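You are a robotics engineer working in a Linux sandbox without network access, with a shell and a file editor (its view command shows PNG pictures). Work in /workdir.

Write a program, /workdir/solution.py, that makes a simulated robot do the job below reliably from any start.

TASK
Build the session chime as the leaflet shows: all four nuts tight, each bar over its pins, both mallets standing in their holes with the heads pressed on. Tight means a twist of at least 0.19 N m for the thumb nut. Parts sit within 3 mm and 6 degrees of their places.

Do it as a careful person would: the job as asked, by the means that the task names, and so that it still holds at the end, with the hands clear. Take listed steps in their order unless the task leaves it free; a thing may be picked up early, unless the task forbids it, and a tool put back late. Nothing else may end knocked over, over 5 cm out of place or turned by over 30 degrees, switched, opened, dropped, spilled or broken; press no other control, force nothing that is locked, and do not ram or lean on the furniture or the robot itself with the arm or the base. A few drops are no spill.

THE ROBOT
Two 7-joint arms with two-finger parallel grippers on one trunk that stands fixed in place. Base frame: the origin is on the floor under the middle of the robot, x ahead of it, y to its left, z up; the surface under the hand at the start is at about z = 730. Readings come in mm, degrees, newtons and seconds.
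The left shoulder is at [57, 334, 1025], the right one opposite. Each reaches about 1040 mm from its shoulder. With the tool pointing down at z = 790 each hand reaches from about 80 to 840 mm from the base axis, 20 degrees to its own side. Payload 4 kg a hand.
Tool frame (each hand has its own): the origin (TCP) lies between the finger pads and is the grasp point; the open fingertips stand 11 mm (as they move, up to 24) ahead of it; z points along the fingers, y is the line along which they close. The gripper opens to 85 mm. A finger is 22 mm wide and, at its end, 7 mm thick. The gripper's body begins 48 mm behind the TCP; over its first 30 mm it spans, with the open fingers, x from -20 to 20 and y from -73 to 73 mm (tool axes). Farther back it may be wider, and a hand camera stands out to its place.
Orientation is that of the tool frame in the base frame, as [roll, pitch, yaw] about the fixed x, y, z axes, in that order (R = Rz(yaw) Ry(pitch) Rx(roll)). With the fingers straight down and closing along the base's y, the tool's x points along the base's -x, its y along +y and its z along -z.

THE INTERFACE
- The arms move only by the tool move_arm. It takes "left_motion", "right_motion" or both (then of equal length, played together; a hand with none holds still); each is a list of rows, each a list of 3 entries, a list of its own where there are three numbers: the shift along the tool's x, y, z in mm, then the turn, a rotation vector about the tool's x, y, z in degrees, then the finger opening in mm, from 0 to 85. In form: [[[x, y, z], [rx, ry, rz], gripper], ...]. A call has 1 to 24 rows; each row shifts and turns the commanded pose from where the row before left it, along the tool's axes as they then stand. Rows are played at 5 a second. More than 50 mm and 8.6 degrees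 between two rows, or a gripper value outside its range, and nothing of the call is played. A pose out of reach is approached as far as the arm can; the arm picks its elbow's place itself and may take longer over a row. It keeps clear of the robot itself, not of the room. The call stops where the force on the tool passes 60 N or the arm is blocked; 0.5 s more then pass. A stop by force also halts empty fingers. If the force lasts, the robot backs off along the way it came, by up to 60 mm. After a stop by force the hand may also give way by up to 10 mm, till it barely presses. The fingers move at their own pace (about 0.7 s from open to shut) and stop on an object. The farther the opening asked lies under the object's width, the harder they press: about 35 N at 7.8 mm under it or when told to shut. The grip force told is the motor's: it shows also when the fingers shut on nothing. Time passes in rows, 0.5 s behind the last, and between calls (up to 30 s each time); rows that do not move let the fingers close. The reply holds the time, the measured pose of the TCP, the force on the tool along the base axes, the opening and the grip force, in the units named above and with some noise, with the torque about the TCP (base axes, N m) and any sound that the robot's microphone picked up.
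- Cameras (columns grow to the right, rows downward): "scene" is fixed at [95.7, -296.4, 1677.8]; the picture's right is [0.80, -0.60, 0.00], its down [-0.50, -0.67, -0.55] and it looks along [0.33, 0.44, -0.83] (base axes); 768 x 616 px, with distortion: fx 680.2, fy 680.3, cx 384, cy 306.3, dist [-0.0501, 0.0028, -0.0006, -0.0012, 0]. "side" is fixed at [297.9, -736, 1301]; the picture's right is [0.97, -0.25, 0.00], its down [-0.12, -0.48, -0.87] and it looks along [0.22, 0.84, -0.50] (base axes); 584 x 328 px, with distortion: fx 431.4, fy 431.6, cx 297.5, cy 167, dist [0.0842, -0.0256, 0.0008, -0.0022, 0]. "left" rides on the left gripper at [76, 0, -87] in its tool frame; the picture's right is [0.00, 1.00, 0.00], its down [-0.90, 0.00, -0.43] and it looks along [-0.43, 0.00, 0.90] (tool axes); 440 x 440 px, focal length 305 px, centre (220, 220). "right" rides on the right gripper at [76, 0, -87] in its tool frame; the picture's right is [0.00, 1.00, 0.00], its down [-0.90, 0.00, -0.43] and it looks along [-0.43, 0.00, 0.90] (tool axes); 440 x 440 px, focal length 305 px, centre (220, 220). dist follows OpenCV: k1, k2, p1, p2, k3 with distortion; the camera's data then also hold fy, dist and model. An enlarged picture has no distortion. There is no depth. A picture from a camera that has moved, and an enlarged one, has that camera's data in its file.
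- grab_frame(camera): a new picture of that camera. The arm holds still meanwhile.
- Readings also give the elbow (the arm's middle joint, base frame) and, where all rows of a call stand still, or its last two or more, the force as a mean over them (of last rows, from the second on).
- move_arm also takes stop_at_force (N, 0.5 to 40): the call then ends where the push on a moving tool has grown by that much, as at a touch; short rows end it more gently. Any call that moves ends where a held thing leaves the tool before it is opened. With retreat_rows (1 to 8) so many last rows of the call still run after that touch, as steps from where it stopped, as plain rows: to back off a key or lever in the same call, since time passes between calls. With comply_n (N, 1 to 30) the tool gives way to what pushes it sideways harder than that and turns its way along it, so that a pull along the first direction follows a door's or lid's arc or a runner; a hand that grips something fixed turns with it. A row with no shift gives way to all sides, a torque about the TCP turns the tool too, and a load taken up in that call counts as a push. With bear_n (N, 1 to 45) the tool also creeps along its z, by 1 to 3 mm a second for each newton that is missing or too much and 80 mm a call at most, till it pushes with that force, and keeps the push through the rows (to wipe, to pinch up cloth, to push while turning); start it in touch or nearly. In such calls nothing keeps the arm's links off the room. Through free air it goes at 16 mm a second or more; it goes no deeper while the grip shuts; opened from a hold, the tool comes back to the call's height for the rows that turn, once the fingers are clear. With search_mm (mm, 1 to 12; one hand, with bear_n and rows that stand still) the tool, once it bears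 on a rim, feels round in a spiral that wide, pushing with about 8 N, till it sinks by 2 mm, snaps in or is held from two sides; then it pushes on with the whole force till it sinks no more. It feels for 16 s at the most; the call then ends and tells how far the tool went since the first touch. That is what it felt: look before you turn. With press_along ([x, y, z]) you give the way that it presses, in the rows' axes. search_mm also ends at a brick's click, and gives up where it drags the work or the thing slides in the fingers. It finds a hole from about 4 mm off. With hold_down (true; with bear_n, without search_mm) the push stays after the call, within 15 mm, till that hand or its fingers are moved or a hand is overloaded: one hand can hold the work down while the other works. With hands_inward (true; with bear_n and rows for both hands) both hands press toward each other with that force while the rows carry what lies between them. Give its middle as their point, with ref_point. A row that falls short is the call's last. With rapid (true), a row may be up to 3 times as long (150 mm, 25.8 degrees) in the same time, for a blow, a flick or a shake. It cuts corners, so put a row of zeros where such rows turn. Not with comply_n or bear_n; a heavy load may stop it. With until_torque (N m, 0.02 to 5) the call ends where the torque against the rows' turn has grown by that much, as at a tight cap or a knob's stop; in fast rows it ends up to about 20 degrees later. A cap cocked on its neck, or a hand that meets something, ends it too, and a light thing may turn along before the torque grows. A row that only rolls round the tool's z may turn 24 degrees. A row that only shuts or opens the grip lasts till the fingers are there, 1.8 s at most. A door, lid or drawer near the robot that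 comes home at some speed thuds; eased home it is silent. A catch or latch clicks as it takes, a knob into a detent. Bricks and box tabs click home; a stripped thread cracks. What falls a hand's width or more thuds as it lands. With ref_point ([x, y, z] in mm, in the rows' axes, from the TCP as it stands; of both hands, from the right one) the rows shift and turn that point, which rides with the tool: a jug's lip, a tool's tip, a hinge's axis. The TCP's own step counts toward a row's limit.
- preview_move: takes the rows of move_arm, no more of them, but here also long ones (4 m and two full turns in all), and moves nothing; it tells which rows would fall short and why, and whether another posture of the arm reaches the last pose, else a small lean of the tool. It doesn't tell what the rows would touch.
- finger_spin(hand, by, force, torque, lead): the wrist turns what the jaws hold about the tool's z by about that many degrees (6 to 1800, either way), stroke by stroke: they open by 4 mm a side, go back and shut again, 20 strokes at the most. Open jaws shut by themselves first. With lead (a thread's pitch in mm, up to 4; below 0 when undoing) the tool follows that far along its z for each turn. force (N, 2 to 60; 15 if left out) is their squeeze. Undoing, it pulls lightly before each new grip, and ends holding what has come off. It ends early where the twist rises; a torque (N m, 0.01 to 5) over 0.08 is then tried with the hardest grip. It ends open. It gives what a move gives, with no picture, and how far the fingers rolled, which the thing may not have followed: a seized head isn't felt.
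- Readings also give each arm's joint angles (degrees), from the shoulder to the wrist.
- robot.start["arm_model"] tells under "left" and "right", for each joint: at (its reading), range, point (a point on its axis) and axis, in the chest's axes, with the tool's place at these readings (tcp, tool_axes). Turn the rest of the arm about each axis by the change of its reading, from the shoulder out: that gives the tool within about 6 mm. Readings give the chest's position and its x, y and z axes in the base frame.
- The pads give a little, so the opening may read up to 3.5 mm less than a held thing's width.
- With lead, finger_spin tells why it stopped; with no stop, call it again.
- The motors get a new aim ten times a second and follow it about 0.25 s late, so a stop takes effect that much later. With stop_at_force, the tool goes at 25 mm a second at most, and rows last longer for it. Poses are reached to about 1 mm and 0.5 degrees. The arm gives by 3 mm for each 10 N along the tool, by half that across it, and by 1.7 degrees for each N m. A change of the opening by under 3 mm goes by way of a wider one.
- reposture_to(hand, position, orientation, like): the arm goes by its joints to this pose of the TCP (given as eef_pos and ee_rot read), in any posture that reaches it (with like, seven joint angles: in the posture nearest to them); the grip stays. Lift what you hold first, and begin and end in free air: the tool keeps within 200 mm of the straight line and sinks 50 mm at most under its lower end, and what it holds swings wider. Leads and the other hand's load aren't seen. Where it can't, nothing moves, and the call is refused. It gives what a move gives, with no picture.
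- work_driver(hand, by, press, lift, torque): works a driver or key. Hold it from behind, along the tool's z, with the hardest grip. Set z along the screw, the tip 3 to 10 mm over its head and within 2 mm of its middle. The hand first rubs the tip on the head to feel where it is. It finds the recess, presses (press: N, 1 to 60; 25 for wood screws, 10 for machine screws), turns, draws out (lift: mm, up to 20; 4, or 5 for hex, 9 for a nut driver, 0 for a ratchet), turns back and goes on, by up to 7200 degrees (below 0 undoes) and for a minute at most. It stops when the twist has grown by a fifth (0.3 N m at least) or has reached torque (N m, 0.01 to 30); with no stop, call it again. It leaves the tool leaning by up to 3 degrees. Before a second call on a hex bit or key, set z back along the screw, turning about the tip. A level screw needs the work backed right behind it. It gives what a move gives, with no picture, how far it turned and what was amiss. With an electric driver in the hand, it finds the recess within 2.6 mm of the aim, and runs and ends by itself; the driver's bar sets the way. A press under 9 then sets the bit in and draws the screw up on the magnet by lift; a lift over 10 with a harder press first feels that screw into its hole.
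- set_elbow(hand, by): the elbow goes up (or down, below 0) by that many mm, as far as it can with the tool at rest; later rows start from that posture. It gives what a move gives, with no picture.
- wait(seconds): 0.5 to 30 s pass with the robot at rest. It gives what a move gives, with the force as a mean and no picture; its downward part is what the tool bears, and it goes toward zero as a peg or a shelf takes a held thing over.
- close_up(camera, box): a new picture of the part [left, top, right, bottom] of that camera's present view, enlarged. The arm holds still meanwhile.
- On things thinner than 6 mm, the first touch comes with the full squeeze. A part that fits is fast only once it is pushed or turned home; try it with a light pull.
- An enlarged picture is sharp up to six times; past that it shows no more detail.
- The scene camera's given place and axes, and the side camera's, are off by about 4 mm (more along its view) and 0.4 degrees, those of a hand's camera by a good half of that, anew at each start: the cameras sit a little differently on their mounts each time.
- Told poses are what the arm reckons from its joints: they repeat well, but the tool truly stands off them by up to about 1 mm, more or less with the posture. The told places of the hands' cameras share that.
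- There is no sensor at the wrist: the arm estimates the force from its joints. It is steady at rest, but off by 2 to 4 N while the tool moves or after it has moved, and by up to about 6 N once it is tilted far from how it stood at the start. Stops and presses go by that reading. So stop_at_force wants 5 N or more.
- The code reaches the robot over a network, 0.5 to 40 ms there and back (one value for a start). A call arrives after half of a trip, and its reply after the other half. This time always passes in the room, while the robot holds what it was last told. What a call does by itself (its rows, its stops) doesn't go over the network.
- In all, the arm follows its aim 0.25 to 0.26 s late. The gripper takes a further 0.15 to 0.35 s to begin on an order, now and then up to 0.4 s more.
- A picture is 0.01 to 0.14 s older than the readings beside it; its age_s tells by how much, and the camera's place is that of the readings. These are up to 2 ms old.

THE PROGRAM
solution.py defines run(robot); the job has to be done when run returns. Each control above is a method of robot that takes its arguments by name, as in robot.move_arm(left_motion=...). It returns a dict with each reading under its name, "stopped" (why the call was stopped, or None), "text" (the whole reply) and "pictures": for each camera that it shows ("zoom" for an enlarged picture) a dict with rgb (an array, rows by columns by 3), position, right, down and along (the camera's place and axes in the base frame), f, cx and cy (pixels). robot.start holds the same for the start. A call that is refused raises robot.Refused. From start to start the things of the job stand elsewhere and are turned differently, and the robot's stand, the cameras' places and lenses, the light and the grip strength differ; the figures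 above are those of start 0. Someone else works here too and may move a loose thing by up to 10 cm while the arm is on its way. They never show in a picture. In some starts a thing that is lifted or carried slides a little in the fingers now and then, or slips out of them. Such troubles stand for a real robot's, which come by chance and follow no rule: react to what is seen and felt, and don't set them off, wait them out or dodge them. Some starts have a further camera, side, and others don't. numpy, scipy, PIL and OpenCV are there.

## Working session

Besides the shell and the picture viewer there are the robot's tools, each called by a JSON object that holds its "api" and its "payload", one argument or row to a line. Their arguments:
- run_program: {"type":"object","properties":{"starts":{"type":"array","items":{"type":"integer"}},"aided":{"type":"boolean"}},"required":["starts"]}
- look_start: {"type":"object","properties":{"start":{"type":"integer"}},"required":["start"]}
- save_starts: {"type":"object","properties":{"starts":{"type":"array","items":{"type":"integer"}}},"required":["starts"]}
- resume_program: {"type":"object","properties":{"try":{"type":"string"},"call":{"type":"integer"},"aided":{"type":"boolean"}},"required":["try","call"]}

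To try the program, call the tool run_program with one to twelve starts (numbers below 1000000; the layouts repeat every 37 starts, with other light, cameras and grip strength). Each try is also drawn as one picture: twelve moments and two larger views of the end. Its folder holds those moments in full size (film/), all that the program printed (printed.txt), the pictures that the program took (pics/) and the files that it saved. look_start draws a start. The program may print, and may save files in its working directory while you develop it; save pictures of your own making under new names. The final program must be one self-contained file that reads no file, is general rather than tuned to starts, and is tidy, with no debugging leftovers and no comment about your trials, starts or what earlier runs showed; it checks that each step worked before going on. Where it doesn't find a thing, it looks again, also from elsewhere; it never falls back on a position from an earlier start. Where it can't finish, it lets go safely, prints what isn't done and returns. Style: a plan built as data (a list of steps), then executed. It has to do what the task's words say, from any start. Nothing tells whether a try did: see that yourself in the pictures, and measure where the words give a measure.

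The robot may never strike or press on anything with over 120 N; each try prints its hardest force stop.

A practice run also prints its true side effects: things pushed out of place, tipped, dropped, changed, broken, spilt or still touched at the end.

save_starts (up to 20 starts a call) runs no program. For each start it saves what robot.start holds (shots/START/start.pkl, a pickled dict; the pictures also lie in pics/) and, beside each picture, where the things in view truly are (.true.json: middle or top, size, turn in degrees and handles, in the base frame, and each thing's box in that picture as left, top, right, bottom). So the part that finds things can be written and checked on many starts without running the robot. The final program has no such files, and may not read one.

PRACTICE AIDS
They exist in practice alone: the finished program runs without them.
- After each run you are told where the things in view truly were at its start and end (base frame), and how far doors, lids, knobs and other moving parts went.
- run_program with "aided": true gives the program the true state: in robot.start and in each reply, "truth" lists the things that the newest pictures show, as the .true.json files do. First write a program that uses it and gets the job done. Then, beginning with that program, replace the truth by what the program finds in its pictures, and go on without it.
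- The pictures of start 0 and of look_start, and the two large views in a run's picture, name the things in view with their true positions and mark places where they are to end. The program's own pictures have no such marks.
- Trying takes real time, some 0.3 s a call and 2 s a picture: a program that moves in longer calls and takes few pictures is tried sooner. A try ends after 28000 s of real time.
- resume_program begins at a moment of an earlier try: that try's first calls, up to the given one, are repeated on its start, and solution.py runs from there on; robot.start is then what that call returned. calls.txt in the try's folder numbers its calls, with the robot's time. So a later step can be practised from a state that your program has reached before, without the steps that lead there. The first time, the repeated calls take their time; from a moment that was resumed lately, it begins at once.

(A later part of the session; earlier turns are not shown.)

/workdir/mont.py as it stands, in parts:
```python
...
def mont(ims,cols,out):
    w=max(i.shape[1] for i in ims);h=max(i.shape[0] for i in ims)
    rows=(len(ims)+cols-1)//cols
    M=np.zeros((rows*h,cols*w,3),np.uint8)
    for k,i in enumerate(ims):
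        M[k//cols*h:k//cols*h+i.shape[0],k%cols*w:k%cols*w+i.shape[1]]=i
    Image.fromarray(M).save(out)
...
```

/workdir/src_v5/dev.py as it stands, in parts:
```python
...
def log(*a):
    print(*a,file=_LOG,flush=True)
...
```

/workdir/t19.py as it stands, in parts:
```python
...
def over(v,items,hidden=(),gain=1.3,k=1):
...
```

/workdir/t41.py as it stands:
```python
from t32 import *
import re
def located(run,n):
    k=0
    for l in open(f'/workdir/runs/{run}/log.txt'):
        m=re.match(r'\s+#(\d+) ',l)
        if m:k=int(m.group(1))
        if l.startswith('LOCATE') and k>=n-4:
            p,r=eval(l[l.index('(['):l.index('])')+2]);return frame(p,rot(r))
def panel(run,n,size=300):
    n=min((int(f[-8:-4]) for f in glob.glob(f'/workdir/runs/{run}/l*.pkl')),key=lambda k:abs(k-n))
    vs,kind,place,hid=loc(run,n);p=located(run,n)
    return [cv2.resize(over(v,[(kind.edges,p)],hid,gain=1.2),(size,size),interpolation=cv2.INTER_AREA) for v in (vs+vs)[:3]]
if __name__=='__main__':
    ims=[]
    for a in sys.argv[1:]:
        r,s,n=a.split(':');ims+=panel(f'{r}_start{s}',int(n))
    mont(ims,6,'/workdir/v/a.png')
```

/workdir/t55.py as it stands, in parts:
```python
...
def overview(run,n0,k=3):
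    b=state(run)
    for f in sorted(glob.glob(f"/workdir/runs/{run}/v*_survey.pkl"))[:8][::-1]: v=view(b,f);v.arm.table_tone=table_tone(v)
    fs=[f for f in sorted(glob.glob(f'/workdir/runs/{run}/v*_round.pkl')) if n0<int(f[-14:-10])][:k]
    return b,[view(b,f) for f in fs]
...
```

{"api": "run_program", "payload": {
  "starts": [1,2,4,5,14,15,17,18]
}}

```text
start 1: the program ran to its end; ended at 1528 s after 445 calls; force stops 0; side effects: none; picture: runs/025_start1/film.png
truly, at the start (base frame, mm): sound box middle [471.0, 42.0, 758.0], turned 95.0 degrees; pin rail middle [618.0, 106.0, 743.0], turned -74.0 degrees; pin rail middle [730.0, 101.0, 743.0], turned -88.0 degrees; red bar middle [586.0, 354.0, 747.0], turned -2.0 degrees; orange bar middle [712.0, 350.0, 747.0], turned -2.0 degrees; yellow bar middle [502.0, 357.0, 747.0], turned -2.0 degrees; green bar middle [754.0, 349.0, 747.0], turned -2.0 degrees; blue bar middle [628.0, 353.0, 747.0], turned -2.0 degrees; purple bar middle [544.0, 355.0, 747.0], turned -2.0 degrees; pink bar middle [345.0, 303.0, 733.0], turned 172.0 degrees; mallet stick middle [641.0, -168.0, 809.0], turned 85.0 degrees; mallet stick middle [691.0, -172.0, 809.0], turned 85.0 degrees; thumb nut middle [566.0, -239.0, 737.0], turned -169.0 degrees; thumb nut middle [781.0, -271.0, 737.0], turned -111.0 degrees; thumb nut middle [484.0, -344.0, 737.0], turned 159.0 degrees; thumb nut middle [402.0, -230.0, 737.0], turned 135.0 degrees
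truly, at the end (base frame, mm): sound box middle [471.0, 41.0, 758.0], turned 95.0 degrees; pin rail middle [437.0, 19.0, 779.0], turned -88.0 degrees; pin rail middle [508.0, 26.0, 779.0], turned -82.0 degrees; red bar middle [482.0, -86.0, 783.0], turned -84.0 degrees; orange bar middle [479.0, -50.0, 783.0], turned -84.0 degrees; yellow bar middle [475.0, -13.0, 783.0], turned -85.0 degrees; green bar middle [472.0, 22.0, 783.0], turned -84.0 degrees; blue bar middle [469.0, 58.0, 783.0], turned -84.0 degrees; purple bar middle [466.0, 95.0, 783.0], turned -85.0 degrees; pink bar middle [462.0, 131.0, 783.0], turned 95.0 degrees; mallet stick middle [486.0, 212.0, 815.0], turned 120.0 degrees; mallet stick middle [426.0, 206.0, 815.0], turned 46.0 degrees; thumb nut middle [432.0, 165.0, 785.0], turned -105.0 degrees; thumb nut middle [442.0, -126.0, 785.0], turned -150.0 degrees; thumb nut middle [529.0, -119.0, 785.0], turned 131.0 degrees; thumb nut middle [487.0, 170.0, 785.0], turned 102.0 degrees
#172 thumb nut 4: the nut is not where it was
#443 The chime is built.
fitted 17 real 2220 s cpu 56 elbows 354 -358 rss 404

start 2: the program ran to its end; ended at 4256 s after 1216 calls; force stops 0; side effects: none; picture: runs/025_start2/film.png
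truly, at the start (base frame, mm): sound box middle [653.0, 30.0, 758.0], turned -89.0 degrees; pin rail middle [769.0, 7.0, 743.0], turned -90.0 degrees; pin rail middle [818.0, 53.0, 743.0], turned -87.0 degrees; red bar middle [616.0, 343.0, 747.0], turned 10.0 degrees; orange bar middle [740.0, 365.0, 747.0], turned 10.0 degrees; yellow bar middle [533.0, 329.0, 747.0], turned 10.0 degrees; green bar middle [781.0, 372.0, 747.0], turned 10.0 degrees; blue bar middle [657.0, 351.0, 747.0], turned 10.0 degrees; purple bar middle [574.0, 336.0, 747.0], turned 10.0 degrees; pink bar middle [470.0, 145.0, 733.0], turned 140.0 degrees; mallet stick middle [667.0, -254.0, 809.0], turned 87.0 degrees; mallet stick middle [717.0, -257.0, 809.0], turned 87.0 degrees; thumb nut middle [530.0, -349.0, 737.0], turned -2.0 degrees; thumb nut middle [756.0, -380.0, 737.0], turned -158.0 degrees; thumb nut middle [417.0, -63.0, 737.0], turned -171.0 degrees; thumb nut middle [525.0, 25.0, 737.0], turned -116.0 degrees
truly, at the end (base frame, mm): sound box middle [653.0, 30.0, 758.0], turned -89.0 degrees; pin rail middle [688.0, 49.0, 779.0], turned -92.0 degrees; pin rail middle [618.0, 48.0, 779.0], turned -86.0 degrees; red bar middle [651.0, 157.0, 783.0], turned 91.0 degrees; orange bar middle [652.0, 122.0, 783.0], turned 91.0 degrees; yellow bar middle [652.0, 85.0, 783.0], turned 91.0 degrees; green bar middle [652.0, 49.0, 783.0], turned 91.0 degrees; blue bar middle [654.0, 12.0, 783.0], turned 91.0 degrees; purple bar middle [654.0, -24.0, 783.0], turned 91.0 degrees; pink bar middle [655.0, -59.0, 783.0], turned 91.0 degrees; mallet stick middle [687.0, -138.0, 815.0], turned 101.0 degrees; mallet stick middle [649.0, -162.0, 769.0], turned 148.0 degrees; thumb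 nut middle [684.0, -97.0, 785.0], turned -37.0 degrees; thumb nut middle [628.0, -98.0, 785.0], turned 105.0 degrees; thumb nut middle [606.0, 193.0, 785.0], turned -145.0 degrees; thumb nut middle [693.0, 195.0, 785.0], turned -87.0 degrees
#383 mallet stick 2: the right arm was stopped (stopped in row 13 (right hand): the held thing 
#460 mallet stick 2: a stick was not found
#542 mallet stick 2: a stick was not found
#616 mallet stick 2: a stick was not found
#691 mallet stick 2: a stick was not found
#762 mallet stick 2: a stick was not found
#835 mallet stick 2: a stick was not found
#909 mallet stick 2: a stick was not found
#981 mallet stick 2: a stick was not found
#1063 mallet stick 2: a stick was not found
#1136 mallet stick 2: a stick was not found
#1214 mallet stick 2: a stick was not found
#1214 Not done: mallet stick 2, mallet head 1, mallet head 2
fitted 14 real 5709 s cpu 1877 elbows 397 -397 rss 607

start 4: the program ran to its end; ended at 1797 s after 627 calls; force stops 0; side effects: none; picture: runs/025_start4/film.png
truly, at the start (base frame, mm): sound box middle [470.0, 9.0, 758.0], turned 172.0 degrees; pin rail middle [714.0, -53.0, 743.0], turned -85.0 degrees; pin rail middle [770.0, -29.0, 743.0], turned -89.0 degrees; red bar middle [696.0, 252.0, 747.0], turned 6.0 degrees; orange bar middle [821.0, 265.0, 747.0], turned 6.0 degrees; yellow bar middle [612.0, 243.0, 747.0], turned 6.0 degrees; green bar middle [863.0, 269.0, 747.0], turned 6.0 degrees; blue bar middle [737.0, 256.0, 747.0], turned 6.0 degrees; purple bar middle [654.0, 247.0, 747.0], turned 6.0 degrees; pink bar middle [486.0, 168.0, 733.0], turned -148.0 degrees; mallet stick middle [645.0, -316.0, 809.0], turned 86.0 degrees; mallet stick middle [695.0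, -319.0, 809.0], turned 86.0 degrees; thumb nut middle [548.0, -151.0, 737.0], turned 153.0 degrees; thumb nut middle [430.0, -204.0, 737.0], turned 144.0 degrees; thumb nut middle [486.0, -269.0, 737.0], turned -38.0 degrees; thumb nut middle [590.0, -199.0, 737.0], turned -4.0 degrees
truly, at the end (base frame, mm): sound box middle [467.0, 6.0, 758.0], turned 171.0 degrees; pin rail middle [480.0, -32.0, 779.0], turned 168.0 degrees; pin rail middle [491.0, 39.0, 779.0], turned 175.0 degrees; red bar middle [592.0, -13.0, 783.0], turned -8.0 degrees; orange bar middle [557.0, -7.0, 783.0], turned -9.0 degrees; yellow bar middle [522.0, -2.0, 783.0], turned -9.0 degrees; green bar middle [487.0, 4.0, 783.0], turned -9.0 degrees; blue bar middle [451.0, 9.0, 783.0], turned 171.0 degrees; purple bar middle [415.0, 15.0, 783.0], turned -9.0 degrees; pink bar middle [380.0, 20.0, 783.0], turned 172.0 degrees; mallet stick middle [305.0, 61.0, 815.0], turned 150.0 degrees; mallet stick middle [296.0, 2.0, 815.0], turned 91.0 degrees; thumb nut middle [636.0, 24.0, 785.0], turned -144.0 degrees; thumb nut middle [345.0, 53.0, 785.0], turned 122.0 degrees; thumb nut middle [337.0, -2.0, 785.0], turned 28.0 degrees; thumb nut middle [623.0, -62.0, 785.0], turned -53.0 degrees
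#130 rail 2: the part does not go onto its seat
#244 thumb nut 2: the part does not go onto its seat
#265 thumb nut 2: the box is not where it was
#403 green bar: the fingers did not close on the part
#448 green bar: the box is not where it was
#625 The chime is built.
fitted 17 real 2600 s cpu 109 elbows 356 -357 rss 410

start 5: the program ran to its end; ended at 1610 s after 506 calls; force stops 0; side effects: none; picture: runs/025_start5/film.png
truly, at the start (base frame, mm): sound box middle [563.0, -33.0, 758.0], turned -89.0 degrees; pin rail middle [659.0, -67.0, 743.0], turned -92.0 degrees; pin rail middle [715.0, 10.0, 743.0], turned -86.0 degrees; red bar middle [568.0, 255.0, 747.0], turned 2.0 degrees; orange bar middle [694.0, 259.0, 747.0], turned 2.0 degrees; yellow bar middle [484.0, 253.0, 747.0], turned 2.0 degrees; green bar middle [736.0, 260.0, 747.0], turned 2.0 degrees; blue bar middle [610.0, 256.0, 747.0], turned 2.0 degrees; purple bar middle [526.0, 254.0, 747.0], turned 2.0 degrees; pink bar middle [827.0, 329.0, 733.0], turned -143.0 degrees; mallet stick middle [589.0, -323.0, 809.0], turned 93.0 degrees; mallet stick middle [639.0, -320.0, 809.0], turned 93.0 degrees; thumb nut middle [467.0, 14.0, 737.0], turned 158.0 degrees; thumb nut middle [351.0, -327.0, 737.0], turned 130.0 degrees; thumb nut middle [440.0, -388.0, 737.0], turned -177.0 degrees; thumb nut middle [376.0, 10.0, 737.0], turned -62.0 degrees
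truly, at the end (base frame, mm): sound box middle [562.0, -33.0, 758.0], turned -89.0 degrees; pin rail middle [598.0, -14.0, 779.0], turned -92.0 degrees; pin rail middle [527.0, -15.0, 779.0], turned -86.0 degrees; red bar middle [561.0, 93.0, 783.0], turned 91.0 degrees; orange bar middle [562.0, 59.0, 783.0], turned 91.0 degrees; yellow bar middle [561.0, 21.0, 783.0], turned 91.0 degrees; green bar middle [562.0, -14.0, 783.0], turned 90.0 degrees; blue bar middle [563.0, -49.0, 783.0], turned -89.0 degrees; purple bar middle [563.0, -86.0, 783.0], turned -89.0 degrees; pink bar middle [563.0, -122.0, 783.0], turned -89.0 degrees; mallet stick middle [595.0, -201.0, 815.0], turned 92.0 degrees; mallet stick middle [534.0, -202.0, 815.0], turned 62.0 degrees; thumb nut middle [604.0, 132.0, 785.0], turned 69.0 degrees; thumb nut middle [536.0, -161.0, 785.0], turned 146.0 degrees; thumb nut middle [592.0, -160.0, 785.0], turned 140.0 degrees; thumb nut middle [517.0, 131.0, 785.0], turned -53.0 degrees
#108 thumb nut 1: the left arm was stopped (stopped in row 2 (left hand): the held thing left t
#332 blue bar: the left arm was stopped (stopped in row 4 (left hand): the held thing left the 
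#504 The chime is built.
fitted 17 real 2233 s cpu 97 elbows 437 -363 rss 405

start 14: the program ran to its end; ended at 1495 s after 466 calls; force stops 0; side effects: none; picture: runs/025_start14/film.png
truly, at the start (base frame, mm): sound box middle [550.0, -42.0, 758.0], turned -103.0 degrees; pin rail middle [689.0, -77.0, 743.0], turned -92.0 degrees; pin rail middle [762.0, -53.0, 743.0], turned -97.0 degrees; red bar middle [645.0, 262.0, 747.0], turned 12.0 degrees; orange bar middle [769.0, 288.0, 747.0], turned 12.0 degrees; yellow bar middle [563.0, 244.0, 747.0], turned 12.0 degrees; green bar middle [810.0, 297.0, 747.0], turned 12.0 degrees; blue bar middle [687.0, 271.0, 747.0], turned 12.0 degrees; purple bar middle [604.0, 253.0, 747.0], turned 12.0 degrees; pink bar middle [358.0, 142.0, 733.0], turned -68.0 degrees; mallet stick middle [650.0, -284.0, 809.0], turned 93.0 degrees; mallet stick middle [700.0, -281.0, 809.0], turned 93.0 degrees; thumb nut middle [761.0, -348.0, 737.0], turned -96.0 degrees; thumb nut middle [595.0, -401.0, 737.0], turned -150.0 degrees; thumb nut middle [459.0, -381.0, 737.0], turned -132.0 degrees; thumb nut middle [869.0, -323.0, 737.0], turned 92.0 degrees
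truly, at the end (base frame, mm): sound box middle [547.0, -41.0, 758.0], turned -103.0 degrees; pin rail middle [586.0, -32.0, 779.0], turned -106.0 degrees; pin rail middle [517.0, -16.0, 779.0], turned -100.0 degrees; red bar middle [576.0, 82.0, 783.0], turned 77.0 degrees; orange bar middle [567.0, 47.0, 783.0], turned 77.0 degrees; yellow bar middle [559.0, 11.0, 783.0], turned 77.0 degrees; green bar middle [552.0, -23.0, 783.0], turned 77.0 degrees; blue bar middle [544.0, -58.0, 783.0], turned 77.0 degrees; purple bar middle [535.0, -94.0, 783.0], turned 77.0 degrees; pink bar middle [528.0, -128.0, 783.0], turned -103.0 degrees; mallet stick middle [480.0, -199.0, 815.0], turned 135.0 degrees; mallet stick middle [539.0, -212.0, 815.0], turned 150.0 degrees; thumb nut middle [626.0, 109.0, 785.0], turned -178.0 degrees; thumb nut middle [492.0, -159.0, 785.0], turned 133.0 degrees; thumb nut middle [542.0, 128.0, 785.0], turned -54.0 degrees; thumb nut middle [546.0, -172.0, 785.0], turned 101.0 degrees
#464 The chime is built.
fitted 17 real 2126 s cpu 47 elbows 353 -403 rss 418

start 15: the program ran to its end; ended at 1934 s after 592 calls; force stops 0; side effects: none; picture: runs/025_start15/film.png
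truly, at the start (base frame, mm): sound box middle [583.0, 27.0, 758.0], turned -87.0 degrees; pin rail middle [719.0, 58.0, 743.0], turned -90.0 degrees; pin rail middle [761.0, 14.0, 743.0], turned -88.0 degrees; red bar middle [552.0, 342.0, 747.0], turned -14.0 degrees; orange bar middle [674.0, 312.0, 747.0], turned -14.0 degrees; yellow bar middle [470.0, 362.0, 747.0], turned -14.0 degrees; green bar middle [715.0, 303.0, 747.0], turned -14.0 degrees; blue bar middle [593.0, 332.0, 747.0], turned -14.0 degrees; purple bar middle [511.0, 352.0, 747.0], turned -14.0 degrees; pink bar middle [633.0, 322.0, 747.0], turned -14.0 degrees; mallet stick middle [673.0, -241.0, 809.0], turned 95.0 degrees; mallet stick middle [723.0, -237.0, 809.0], turned 95.0 degrees; thumb nut middle [399.0, -41.0, 737.0], turned 107.0 degrees; thumb nut middle [554.0, -257.0, 737.0], turned -49.0 degrees; thumb nut middle [763.0, -391.0, 737.0], turned 9.0 degrees; thumb nut middle [410.0, -109.0, 737.0], turned -151.0 degrees
truly, at the end (base frame, mm): sound box middle [584.0, 28.0, 758.0], turned -87.0 degrees; pin rail middle [619.0, 48.0, 779.0], turned -90.0 degrees; pin rail middle [548.0, 45.0, 779.0], turned -84.0 degrees; red bar middle [579.0, 155.0, 783.0], turned 93.0 degrees; orange bar middle [580.0, 119.0, 783.0], turned -87.0 degrees; yellow bar middle [582.0, 83.0, 783.0], turned -87.0 degrees; green bar middle [583.0, 47.0, 783.0], turned -87.0 degrees; blue bar middle [586.0, 11.0, 783.0], turned 93.0 degrees; purple bar middle [588.0, -26.0, 783.0], turned -87.0 degrees; pink bar middle [588.0, -61.0, 783.0], turned 93.0 degrees; mallet stick middle [621.0, -139.0, 815.0], turned 149.0 degrees; mallet stick middle [562.0, -141.0, 815.0], turned 119.0 degrees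; thumb nut middle [619.0, 194.0, 785.0], turned 164.0 degrees; thumb nut middle [618.0, -98.0, 785.0], turned -107.0 degrees; thumb nut middle [562.0, -100.0, 785.0], turned -38.0 degrees; thumb nut middle [533.0, 190.0, 785.0], turned -176.0 degrees
#209 red bar: the left arm was stopped (stopped in row 2 (left hand): the held thing left the t
#239 red bar: the left arm was stopped (stopped in row 20 (left hand): the held thing left the 
#265 red bar: the left arm was stopped (stopped in row 1 (left hand): the held thing left the t
#299 red bar: the part slipped out
#380 yellow bar: the left arm was stopped (stopped in row 4 (left hand): the held thing left th
#590 The chime is built.
fitted 17 real 2684 s cpu 228 elbows 437 -382 rss 402

start 17: the program ran to its end; ended at 1881 s after 563 calls; force stops 0; side effects: none; picture: runs/025_start17/film.png
truly, at the start (base frame, mm): sound box middle [506.0, 29.0, 758.0], turned 95.0 degrees; pin rail middle [662.0, 29.0, 743.0], turned 72.0 degrees; pin rail middle [762.0, 5.0, 743.0], turned -94.0 degrees; red bar middle [557.0, 359.0, 747.0], turned -4.0 degrees; orange bar middle [682.0, 350.0, 747.0], turned -4.0 degrees; yellow bar middle [473.0, 365.0, 747.0], turned -4.0 degrees; green bar middle [724.0, 347.0, 747.0], turned -4.0 degrees; blue bar middle [598.0, 356.0, 747.0], turned -4.0 degrees; purple bar middle [515.0, 362.0, 747.0], turned -4.0 degrees; pink bar middle [946.0, 246.0, 733.0], turned 141.0 degrees; mallet stick middle [685.0, -219.0, 809.0], turned 95.0 degrees; mallet stick middle [735.0, -215.0, 809.0], turned 95.0 degrees; thumb nut middle [680.0, -297.0, 737.0], turned 79.0 degrees; thumb nut middle [565.0, -234.0, 737.0], turned -75.0 degrees; thumb nut middle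 [732.0, -308.0, 737.0], turned -16.0 degrees; thumb nut middle [733.0, -360.0, 737.0], turned -173.0 degrees
truly, at the end (base frame, mm): sound box middle [506.0, 29.0, 758.0], turned 95.0 degrees; pin rail middle [472.0, 7.0, 779.0], turned 92.0 degrees; pin rail middle [544.0, 13.0, 779.0], turned -82.0 degrees; red bar middle [518.0, -98.0, 783.0], turned -85.0 degrees; orange bar middle [515.0, -62.0, 783.0], turned -85.0 degrees; yellow bar middle [511.0, -27.0, 783.0], turned -85.0 degrees; green bar middle [508.0, 11.0, 783.0], turned -85.0 degrees; blue bar middle [505.0, 45.0, 783.0], turned -85.0 degrees; purple bar middle [502.0, 82.0, 783.0], turned 95.0 degrees; pink bar middle [498.0, 118.0, 783.0], turned -85.0 degrees; mallet stick middle [522.0, 200.0, 815.0], turned 179.0 degrees; mallet stick middle [462.0, 194.0, 815.0], turned 174.0 degrees; thumb nut middle [468.0, 153.0, 785.0], turned 159.0 degrees; thumb nut middle [523.0, 158.0, 785.0], turned -12.0 degrees; thumb nut middle [564.0, -131.0, 785.0], turned -67.0 degrees; thumb nut middle [477.0, -138.0, 785.0], turned 157.0 degrees
#65 rail 1: the right arm was stopped (stopped in row 7 (right hand): the held thing left the 
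#313 blue bar: the left arm was stopped (stopped in row 9 (left hand): the held thing left the 
#396 pink bar: the pink bar had to be pulled into reach
#438 pink bar: the left arm was stopped (stopped in row 3 (left hand): the held thing left the 
#561 The chime is built.
fitted 17 real 2708 s cpu 241 elbows 401 -362 rss 405

start 18: the program ran to its end; ended at 1860 s after 477 calls; force stops 0; side effects: none; picture: runs/025_start18/film.png
truly, at the start (base frame, mm): sound box middle [420.0, -75.0, 758.0], turned -103.0 degrees; pin rail middle [589.0, 32.0, 743.0], turned -86.0 degrees; pin rail middle [705.0, -103.0, 743.0], turned -92.0 degrees; red bar middle [643.0, 277.0, 747.0], turned -1.0 degrees; orange bar middle [769.0, 274.0, 747.0], turned -1.0 degrees; yellow bar middle [559.0, 278.0, 747.0], turned -1.0 degrees; green bar middle [811.0, 273.0, 747.0], turned -1.0 degrees; blue bar middle [685.0, 276.0, 747.0], turned -1.0 degrees; purple bar middle [601.0, 277.0, 747.0], turned -1.0 degrees; pink bar middle [727.0, 275.0, 747.0], turned -1.0 degrees; mallet stick middle [586.0, -263.0, 809.0], turned 112.0 degrees; mallet stick middle [632.0, -244.0, 809.0], turned 112.0 degrees; thumb nut middle [629.0, -358.0, 737.0], turned -86.0 degrees; thumb nut middle [463.0, -410.0, 737.0], turned -124.0 degrees; thumb nut middle [698.0, -317.0, 737.0], turned -61.0 degrees; thumb nut middle [582.0, -176.0, 737.0], turned 94.0 degrees
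truly, at the end (base frame, mm): sound box middle [419.0, -76.0, 758.0], turned -104.0 degrees; pin rail middle [458.0, -66.0, 779.0], turned -107.0 degrees; pin rail middle [389.0, -49.0, 779.0], turned -101.0 degrees; red bar middle [450.0, 46.0, 783.0], turned 76.0 degrees; orange bar middle [441.0, 13.0, 783.0], turned 76.0 degrees; yellow bar middle [432.0, -22.0, 783.0], turned 76.0 degrees; green bar middle [424.0, -57.0, 783.0], turned 76.0 degrees; blue bar middle [416.0, -92.0, 783.0], turned -104.0 degrees; purple bar middle [406.0, -127.0, 783.0], turned 76.0 degrees; pink bar middle [396.0, -162.0, 783.0], turned 76.0 degrees; mallet stick middle [349.0, -232.0, 815.0], turned 141.0 degrees; mallet stick middle [407.0, -246.0, 815.0], turned 158.0 degrees; thumb nut middle [415.0, -206.0, 785.0], turned -45.0 degrees; thumb nut middle [361.0, -192.0, 785.0], turned -155.0 degrees; thumb nut middle [501.0, 73.0, 785.0], turned -80.0 degrees; thumb nut middle [417.0, 94.0, 785.0], turned 2.0 degrees
#273 green bar: the left arm was stopped (stopped in row 8 (left hand): the held thing left the
#475 The chime is built.
fitted 17 real 2754 s cpu 83 elbows 353 -404 rss 421
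```

```bash
cd /workdir; ./lg 025_start15 196 330 170 | grep -v "suspect\|way \|letters" | awk '!/^ *#/ || /held thing|heard/' | cut -c1-190
```

```text
sight 0.92 ([-1,-0,-0],[-0,-0,0])
sight 0.88 ([-0,-0,0],[-0,-0,-0])
sight 0.90 ([-0,-0,0],[0,-0,-0])
  #209 l [551,341,779] yaw 76.3 tilt 0.0 w 0.0 el [353,277,1323] j [11,45,20,97,-22,42,-56] tw 76  stopped in row 2 (left hand): the held thing left the tool; the command
NOTE red bar: the left arm was stopped (stopped in row 2 (left hand): the held thing left the tool; the commanded pose is now the measured one)
LOCATE red bar 0.87 ([552,342,749],[-0,-0,76]) middle [552.2 342.  746] tilt 0
GRIP red bar left ([552,342,749],[-0,-0,76]) cost -82 tilt 0 roll 0 skew 0 bite 5.8 off 0 shy 0.0 of 9612 left 0
sight 0.91 ([0,-0,-0],[0,-0,0])
sight 0.95 ([0,-0,-0],[-0,0,-0])
sight 0.95 ([-0,0,0],[-0,0,-0])
held 0.91 ([-0,-0,0],[0,0,-0]) H [0,0,17]
  #239 l [575,153,836] yaw 3.4 tilt 0.7 w 0.0 el [323,203,1328] j [27,44,15,83,-13,55,-12] tw 22  stopped in row 20 (left hand): the held thing left the tool; the command
NOTE red bar: the left arm was stopped (stopped in row 20 (left hand): the held thing left the tool; the commanded pose is now the measured one)
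LOCATE red bar 0.89 ([573,184,799],[-0,-2,164]) middle [573.4 184.6 796] tilt 2
GRIP red bar left ([573,184,799],[-0,-2,164]) cost -51 tilt 22 roll 2 skew 0 bite 5.0 off 61 shy 0.0 of 12852 left 0
sight 0.92 ([0,0,-0],[0,-0,0])
sight 0.92 ([0,0,-0],[-0,0,-0])
sight 0.95 ([0,0,-0],[0,-0,0])
  #265 l [512,201,831] yaw -15.8 tilt 21.9 w 0.0 el [376,255,1292] j [14,51,-3,73,2,78,-2] tw 1  stopped in row 1 (left hand): the held thing left the tool; the commanded
NOTE red bar: the left arm was stopped (stopped in row 1 (left hand): the held thing left the tool; the commanded pose is now the measured one)
LOCATE red bar 0.89 ([572,185,799],[-1,-5,163]) middle [572.5 185.3 796] tilt 4
GRIP red bar right ([572,185,799],[-1,-5,163]) cost -46 tilt 5 roll 1 skew 0 bite 3.8 off 61 shy 0.0 of 12960 left 0
sight 0.90 ([-0,-0,-0],[0,0,-0])
sight 0.88 ([-0,0,-0],[0,0,-0])
sight 0.93 ([-0,0,-0],[-0,-0,0])
held 0.82 ([-0,0,0],[-0,0,0]) H [61,0,25]
held 0.85 ([0,-0,0],[-0,-0,-0]) H [61,-0,25]
box check 0.85 ([-0,1,-0],[-0,-0,-0])
NOTE red bar: the part slipped out
LOCATE red bar 0.90 ([578,154,786],[2,-0,3]) middle [578.6 154.5 783] tilt 2
GRIP red bar right ([578,154,786],[2,-0,3]) cost -79 tilt 5 roll 1 skew 0 bite 3.8 off 0 shy 0.0 of 13122 left 0
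sight 0.92 ([0,0,-0],[-0,-0,-0])
sight 0.92 ([0,-0,-0],[0,0,0])
sight 0.90 ([-0,-0,-0],[0,0,0])
held 0.87 ([-0,0,0],[-0,-0,-0]) H [0,0,19]
```

```bash
cd /workdir && ./lg 025_start2 372 470 170 | grep -v "way \|letters" | awk '!/^ *#/ || /held thing|heard|#38[0-3]/' | cut -c1-210
```

```text
sight 0.80 ([-0,0,-0],[0,-0,0])
sight 0.80 ([0,-0,-0],[0,-0,0])
sight 0.78 ([-0,-0,-0],[0,-0,0])
  #380 r [717,-256,874] yaw -38.2 tilt 0.2 w 8.8 el [411,-286,1253] j [8,57,5,46,-4,77,-43] tw -45 {'stop_at_force': 20} 
  #381 r [716,-256,892] yaw -38.2 tilt 0.2 w 8.8 el [408,-287,1257] j [8,56,5,44,-4,80,-43] tw -45  
held 0.80 ([-0,-0,1],[0,1,-0]) H [-0,0,-19]
  #383 r [626,-139,914] yaw 16.3 tilt 1.3 w 0.0 el [355,-255,1315] j [15,46,-7,61,5,74,-5] tw -3  stopped in row 13 (right hand): the held thing left the tool; the comman
NOTE mallet stick 2: the right arm was stopped (stopped in row 13 (right hand): the held thing left the tool; the commanded pose is now the measured one)
suspect 0.52 [692.  -3. 783.] tilt 85
suspect 0.43 [693. -39. 785.] tilt 92
suspect 0.22 [ 642. -134.  818.] tilt 4
suspect 0.28 [698. 106. 818.] tilt 38
suspect 0.20 [592. 107. 803.] tilt 44
LOCATE stick 0.39 ([764,-6,796],[0,82,-0]) middle [691.6  -5.8 786] tilt 83
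LOCATE stick 0.40 ([562,-43,797],[119,1,-132]) middle [635.2 -41.5 789] tilt 84
LOCATE stick 0.27 ([572,106,729],[150,-1,-98]) middle [639.3 106.5 759] tilt 114
suspect 0.82 [622. 139. 784.] tilt 91
suspect 0.67 [625. 102. 785.] tilt 90
suspect 0.42 [675.  -6. 788.] tilt 86
suspect 0.37 [633. -42. 788.] tilt 90
suspect 0.22 [ 641. -134.  818.] tilt 4
suspect 0.24 [650. -41. 857.] tilt 1
suspect 0.24 [650. -41. 857.] tilt 1
suspect 0.26 [657. 107. 776.] tilt 100
suspect 0.22 [ 297. -160.  808.] tilt 1
LOCATE stick 0.44 ([546,138,780],[128,1,-125]) middle [620.1 139.2 782] tilt 92
LOCATE stick 0.37 ([549,97,782],[127,3,-124]) middle [622.9 101.4 784. ] tilt 91
LOCATE stick 0.40 ([544,-5,784],[125,0,-128]) middle [617.9  -5.1 782] tilt 88
NOTE mallet stick 2: a stick was not found
suspect 0.56 [622. 140. 783.] tilt 93
suspect 0.50 [623.  98. 797.] tilt 75
suspect 0.43 [618.  -5. 788.] tilt 87
suspect 0.42 [692.  -3. 789.] tilt 86
suspect 0.42 [692. -39. 788.] tilt 89
suspect 0.37 [641. -38. 841.] tilt 2
suspect 0.31 [620.  57. 852.] tilt 1
suspect 0.31 [626.  55. 860.] tilt 1
suspect 0.30 [626.  54. 866.] tilt 0
suspect 0.25 [646.  70. 773.] tilt 114
suspect 0.26 [639.  -4. 840.] tilt 2
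suspect 0.26 [639.  -4. 840.] tilt 2
```

```bash
cd /workdir && cat > t56.py <<'EOF'
from t55 import *
b,vs=overview('025_start2',383)
mont([over(v,[],gain=1.3) for v in vs],3,'/workdir/v/a.png')
EOF
python3 t56.py
```

```text
(no output)
```

View /workdir/v/a.png

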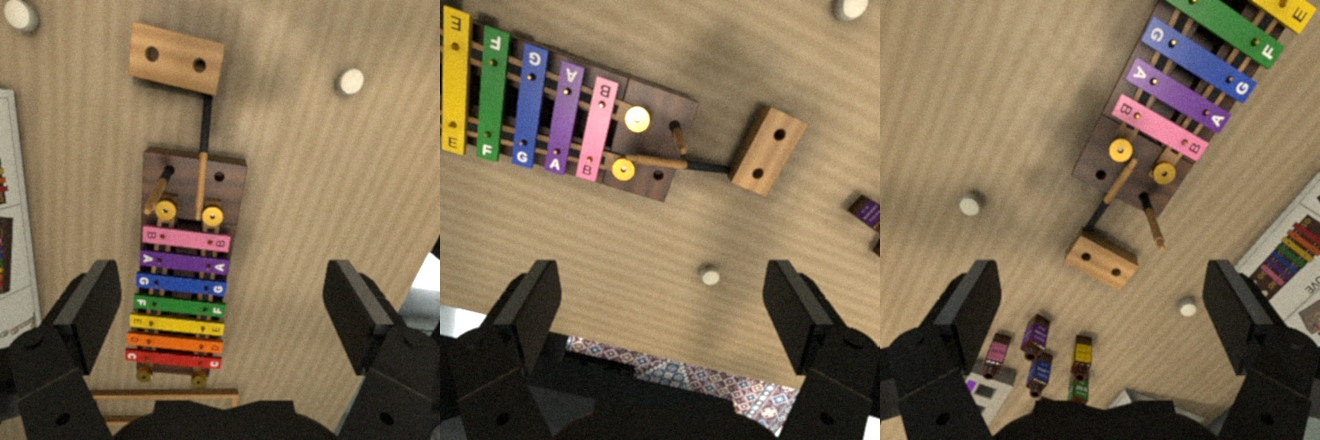

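```bash
cd /workdir && ./lg 025_start4 84 150 170 | grep -v "way \|letters" | awk '!/^ *#/ || /held thing|heard|stopped|touch/' | cut -c1-200; grep "^box \|^calib" runs/025_start4/log.txt | head -4
```

```text
held 0.77 ([-1,0,-0],[4,0,0]) H [0,0,16]
held 0.83 ([-0,0,-0],[-0,0,-0]) H [-0,0,15]
box check 0.75 ([-0,-0,0],[0,-0,0])
  #91 r [493,47,804] yaw -4.7 tilt 13.0 w 20.4 el [254,-38,1257] j [57,56,24,66,-9,68,-43] tw -56 {'stop_at_force': 7.0} stopped in row 9 (right hand): the force on the t
INSERT left 11.5 [0.19 0.66]
held 0.70 ([0,-0,0],[0,-2,-0]) H [0,0,16]
box check 0.78 ([-0,0,0],[0,0,0])
  #100 r [491,45,807] yaw -5.3 tilt 14.1 w 20.1 el [243,-35,1263] j [59,55,24,69,-8,66,-45] tw -59 {'stop_at_force': 7.0} stopped in row 9 (right hand): the force on the 
INSERT left 13.4 [-0.28 -0.07]
held 0.68 ([0,-0,-0],[-0,-0,0]) H [0,-0,16]
box check 0.78 ([0,2,0],[0,0,-0])
  #108 r [493,44,814] yaw -5.1 tilt 14.2 w 20.1 el [244,-38,1266] j [59,55,24,68,-8,67,-45] tw -58 {'stop_at_force': 7.0} stopped in row 5 (right hand): the force on the 
INSERT left 21.2 [0.37 1.92]
held 0.68 ([-0,-0,0],[-0,0,0]) H [0,-0,16]
box check 0.77 ([0,2,0],[0,0,-0])
  #113 r [491,43,811] yaw -4.6 tilt 13.5 w 20.1 el [245,-41,1268] j [58,54,24,69,-8,66,-44] tw -58 {'stop_at_force': 7.0} stopped in row 7 (right hand): the force on the 
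INSERT left 17.1 [1.53 0.43]
held 0.70 ([0,0,-0],[-0,-1,-0]) H [0,-0,16]
box check 0.76 ([0,2,0],[0,0,-0])
  #117 r [490,44,807] yaw -5.2 tilt 14.2 w 20.1 el [238,-37,1268] j [60,54,24,70,-7,64,-46] tw -60 {'stop_at_force': 7.0} stopped in row 9 (right hand): the force on the 
INSERT left 13.2 [-0.68  0.01]
held 0.71 ([0,0,-0],[0,-0,0]) H [0,-0,16]
box check 0.79 ([2,3,0],[0,0,-0])
  #121 r [487,41,815] yaw -5.1 tilt 14.4 w 20.1 el [234,-40,1276] j [60,53,24,72,-7,63,-46] tw -60 {'stop_at_force': 7.0} stopped in row 4 (right hand): the force on the 
INSERT left 21.9 [-0.31  0.3 ]
held 0.64 ([-0,-0,0],[-0,0,0]) H [0,-0,16]
box check 0.74 ([2,3,-0],[0,0,-0])
  #125 r [489,42,811] yaw -4.1 tilt 13.9 w 20.1 el [240,-41,1272] j [59,54,24,71,-7,64,-44] tw -58 {'stop_at_force': 7.0} stopped in row 6 (right hand): the force on the 
INSERT left 17.6 [0.66 0.23]
held 0.68 ([0,-0,-0],[-0,-0,0]) H [0,-0,16]
box check 0.79 ([2,3,0],[0,0,-0])
  #129 r [488,42,815] yaw -5.2 tilt 14.6 w 20.1 el [234,-39,1274] j [60,53,24,71,-6,64,-46] tw -60 {'stop_at_force': 7.0} stopped in row 5 (right hand): the force on the 
INSERT left 21.6 [-0.23  0.25]
NOTE rail 2: the part does not go onto its seat
SET DOWN ([360,-216,742],[0,0,-65]) left 0 tool 14
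  #133 r [361,-213,760] yaw -65.2 tilt 14.3 w 20.1 el [271,-155,1344] j [41,40,20,118,-10,37,-80] tw -101 {'stop_at_force': 6} stopped in row 13 (right hand): the force o
GRIP rail 2 right ([359,-216,742],[0,0,-65]) cost 17 tilt 0 roll 0 skew 0 bite 9.5 off 0 shy 0.0 of 1570 left 0
sight 0.91 ([-0,-2,0],[-0,0,-0])
sight 0.91 ([0,-0,0],[0,0,0])
sight 0.93 ([0,0,-0],[0,0,-0])
held 0.91 ([-0,0,-0],[0,-0,0]) H [0,0,14]
held 0.86 ([-0,-0,0],[-0,-0,0]) H [0,0,15]
box check 0.74 ([2,3,-0],[0,0,-0])
calibration right [[0.92, 0.89, 0.83, 0.92], [0.27, 0.31, 0.39, 0.53]]
calibration left [[0.87, 0.89, 0.91, 0.77], [0.33, 0.19, 0.51, 0.29]]
box right ([469.4, 9.8, 766.5], [-0.0, 0.0, 172.1]) bias [-0.26  0.2   0.49]
box left ([469.9, 9.4, 765.8], [-0.0, -0.0, 172.0]) bias [ 0.26 -0.2  -0.19]
```

```bash
cd /workdir && cat > bc.py <<'EOF'
import sys,re
for run in sys.argv[1:]:
    out=[]
    for l in open(f'runs/{run}/log.txt'):
        if l.startswith('GRIP'): out.append('|'+l.split()[1][:3]+':')
        if l.startswith('box check'):
            p,r=eval(l[l.index('(['):]);out.append('%.1f,%.1f,%.1f'%(p[0],p[1],r[2]))
        if l.startswith('INSERT'): out.append('I'+l.split()[2])
        if l.startswith('BOX AG'): out.append(l.strip())
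    print(run,' '.join(out).replace('-0.0','0').replace('0.0','0'))
EOF
python3 bc.py 025_start14 025_start18 025_start4 025_start15 025_start5; grep -A400 "^GRIP rail 2" runs/025_start4/log.txt | grep "^GRIP\|^held\|^sight" | head -16
```

```text
025_start14 |rai: 0,0.2,0.1 I0.1 |rai: -0.1,-0.4,0.1 I0.1 |thu: 0.2,1.1,-0.1 I-0.4 |thu: |thu: 0,-1.0,0.1 I0 |thu: 0.2,0.9,-0.2 I0 |thu: |thu: 0.3,-2.5,0 I0.1 |red: 0.3,-3.0,0 I0.1 |ora: 0.4,-2.9,-0.1 I0.4 |yel: 0.6,-3.2,-0.2 I0.5 |gre: 0.3,-3.1,-0.2 I0.8 |blu: 0.6,-3.4,-0.1 I0.3 |pur: 0.4,-3.2,-0.2 I0.4 |pin: 0.5,-2.8,-0.1 I0.3 |mal: 0.4,-2.0,-0.2 I-1.2 |mal: 0.6,-3.0,-0.1 I-0.2 |mal: I-0.2 |mal: I-0.6
025_start18 |rai: 0,0.2,0 I0.8 |rai: -0.3,0.1,0 I0.6 |thu: 0.2,0.4,0 I0.1 |thu: 0,0.1,0 I0.2 |thu: -0.3,1.4,-0.3 I-0.1 |thu: 0.3,-1.4,-0.6 I0.1 |red: 0.2,-0.6,-0.7 I1.2 |ora: 0.1,-1.1,-0.9 I0.9 |yel: -0.1,-1.5,-0.8 I0.8 |gre: |gre: 0.3,-0.7,-0.8 I0.1 |blu: 0.4,-1.1,-0.9 I1.2 |pur: 0.3,-2.2,-0.8 I0.6 |pin: 0.5,-2.1,-0.6 I2.3 |mal: 0.4,-2.1,-0.3 I-1.4 |mal: 0.6,-2.8,-0.4 I-0.4 |mal: I-0.5 |mal: I-1.0
025_start4 |rai: 0,0.1,0 I0.2 |rai: -0.1,-0.5,0.1 I11.5 -0.2,0.4,0 I13.4 0.1,2.7,-0.5 I21.2 0.1,2.6,-0.5 I17.1 0.4,2.8,-0.6 I13.2 2.2,3.7,-0.4 I21.9 2.4,3.5,-0.5 I17.6 2.4,3.5,-0.5 I21.6 |rai: 2.1,3.6,-0.4 I10.4 2.1,3.8,-0.4 I0.1 |thu: 0,0.1,0 I1.8 -0.1,0.1,-0.1 I2.2 -0.1,0.4,-0.1 I2.4 0.1,0.2,-0.1 I0.3 |thu: -0.5,0.7,-0.1 I2.4 -0.5,0.5,0 I2.2 -0.7,0.5,0 I2.4 -0.6,0.6,-0.1 I2.5 -0.7,0.5,-0.1 I2.3 -0.6,0.8,-0.1 I2.5 |thu: -0.4,0.5,-0.1 BOX AGAIN 0.62 ([2.3, 3.3, 0], [0, 0, -0.8]) 0.2,0.6,0 I0.6 |thu: -0.2,0.1,0 I0.2 |thu: -0.6,-1.1,-0.3 I0.2 |red: -0.1,0.5,0 I0.5 |ora: -0.6,0.2,-0.1 I2.0 |yel: -0.2,0.3,-0.1 I0.6 |gre: |gre: -1.9,-3.5,0.2 I13.5 -2.5,-3.5,0.3 I13.7 -2.5,-3.4,0.4 I13.8 -2.6,-3.6,0.3 I13.7 -2.1,-3.3,0.2 BOX AGAIN 0.58 ([-0.2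, 0.1, -0.1], [0, 0, -0.1]) -1.9,-3.6,0.1 I13.6 -2.4,-3.6,0.3 I13.3 -0.9,-0.3,-0.2 I0.5 |blu: -0.2,0.4,-0.1 I0.3 |pur: -0.2,-0.1,0 I0.3 |pin: -0.1,0,0.1 I0.3 |mal: 0.1,0.1,0.2 I-0.2 |mal: 0,-0.4,0.2 I-1.0 |mal: I-0.9 |mal: I-0.9
025_start15 |rai: 0,0.3,0 I0.1 |rai: 0.5,0.3,0 I0.4 |thu: 0.4,-0.2,-0.1 I-0.4 |thu: -0.4,1.1,-0.2 I-0.1 |thu: -0.4,1.3,-0.5 I0.1 |thu: -0.5,1.6,-0.5 I-0.2 |red: |red: |red: |red: -0.5,1.7,-0.3 |red: -0.4,2.1,-0.4 I0.5 |ora: -0.6,2.0,-0.6 I0.4 |yel: |yel: -1.2,0.6,-0.2 I0.6 |gre: 0.2,0.8,-0.4 I0.8 |blu: 0.1,0.7,-0.4 I0.6 |pur: 0.4,0,-0.3 I0.3 |pin: 0.3,0.5,-0.5 I1.3 |mal: -0.6,0.6,-0.5 I-0.2 |mal: -1.0,0.6,-0.4 I0 |mal: I-0.7 |mal: I-0.6
025_start5 |rai: 0,0.2,0.1 I0.2 |rai: -0.1,-0.2,-0.2 I0.1 |thu: |thu: -0.2,0.4,0.1 I0 |thu: 0,0.2,0.1 I0.3 |thu: -0.3,-0.3,0.1 I-0.3 |thu: |thu: 0,1.8,-0.6 I-0.1 |red: 0.3,-0.1,0.1 I1.2 |ora: 0.2,-0.2,0 I1.0 |yel: 0.2,-0.3,0 I1.6 |gre: 0.2,-0.1,-0.1 I0.8 |blu: |blu: 0.3,0.2,-0.1 I0.4 |pur: 0.3,-0.2,-0.1 I0.8 |pin: 0.3,0.1,0 I1.7 |mal: 0.4,-0.2,0 I-0.3 |mal: 0.5,0.9,-0.2 I0 |mal: I-0.6 |mal: I-0.7
GRIP rail 2 right ([770.0, -27.9, 742.2], [0.0, -0.0, 91.4]) cost 39 tilt 9 roll 8 skew 0 bite 6.5 off 0 shy 0.0 of 1880 left 0
sight 0.86 ([-0.6, -0.4, 0.0], [-0.0, -0.0, -0.0])
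sight 0.87 ([-0.1, 0.1, -0.0], [0.0, 0.0, -0.0])
sight 0.86 ([-0.0, -0.1, 0.0], [0.0, 0.0, -0.0])
held 0.77 ([-1.1, 0.1, -0.6], [4.6, 0.4, 0.0]) H [0.0, 0.3, 16.0]
held 0.83 ([-0.1, 0.0, -0.5], [-0.1, 0.1, -0.1]) H [-0.1, 0.3, 15.5]
held 0.70 ([0.2, -0.3, 0.8], [0.2, -2.5, -0.4]) H [0.3, 0.0, 16.3]
held 0.68 ([0.1, -0.1, -0.1], [-0.3, -0.1, 0.2]) H [0.4, -0.1, 16.2]
held 0.68 ([-0.3, -0.0, 0.4], [-0.1, 0.2, 0.3]) H [0.1, -0.2, 16.6]
held 0.70 ([0.3, 0.0, -0.2], [-0.0, -1.2, -0.3]) H [0.4, -0.1, 16.5]
held 0.71 ([0.2, 0.0, -0.2], [0.0, -0.8, 0.1]) H [0.6, -0.1, 16.3]
held 0.64 ([-0.1, -0.1, 0.2], [-0.1, 0.6, 0.3]) H [0.5, -0.2, 16.4]
held 0.68 ([0.1, -0.0, -0.1], [-0.0, -0.1, 0.0]) H [0.5, -0.2, 16.3]
GRIP rail 2 right ([359.1, -216.6, 742.0], [0.0, 0.0, -65.9]) cost 17 tilt 0 roll 0 skew 0 bite 9.5 off 0 shy 0.0 of 1570 left 0
sight 0.91 ([-0.5, -2.9, 0.0], [-0.0, 0.0, -0.1])
sight 0.91 ([0.0, -0.2, 0.0], [0.0, 0.0, 0.0])
```

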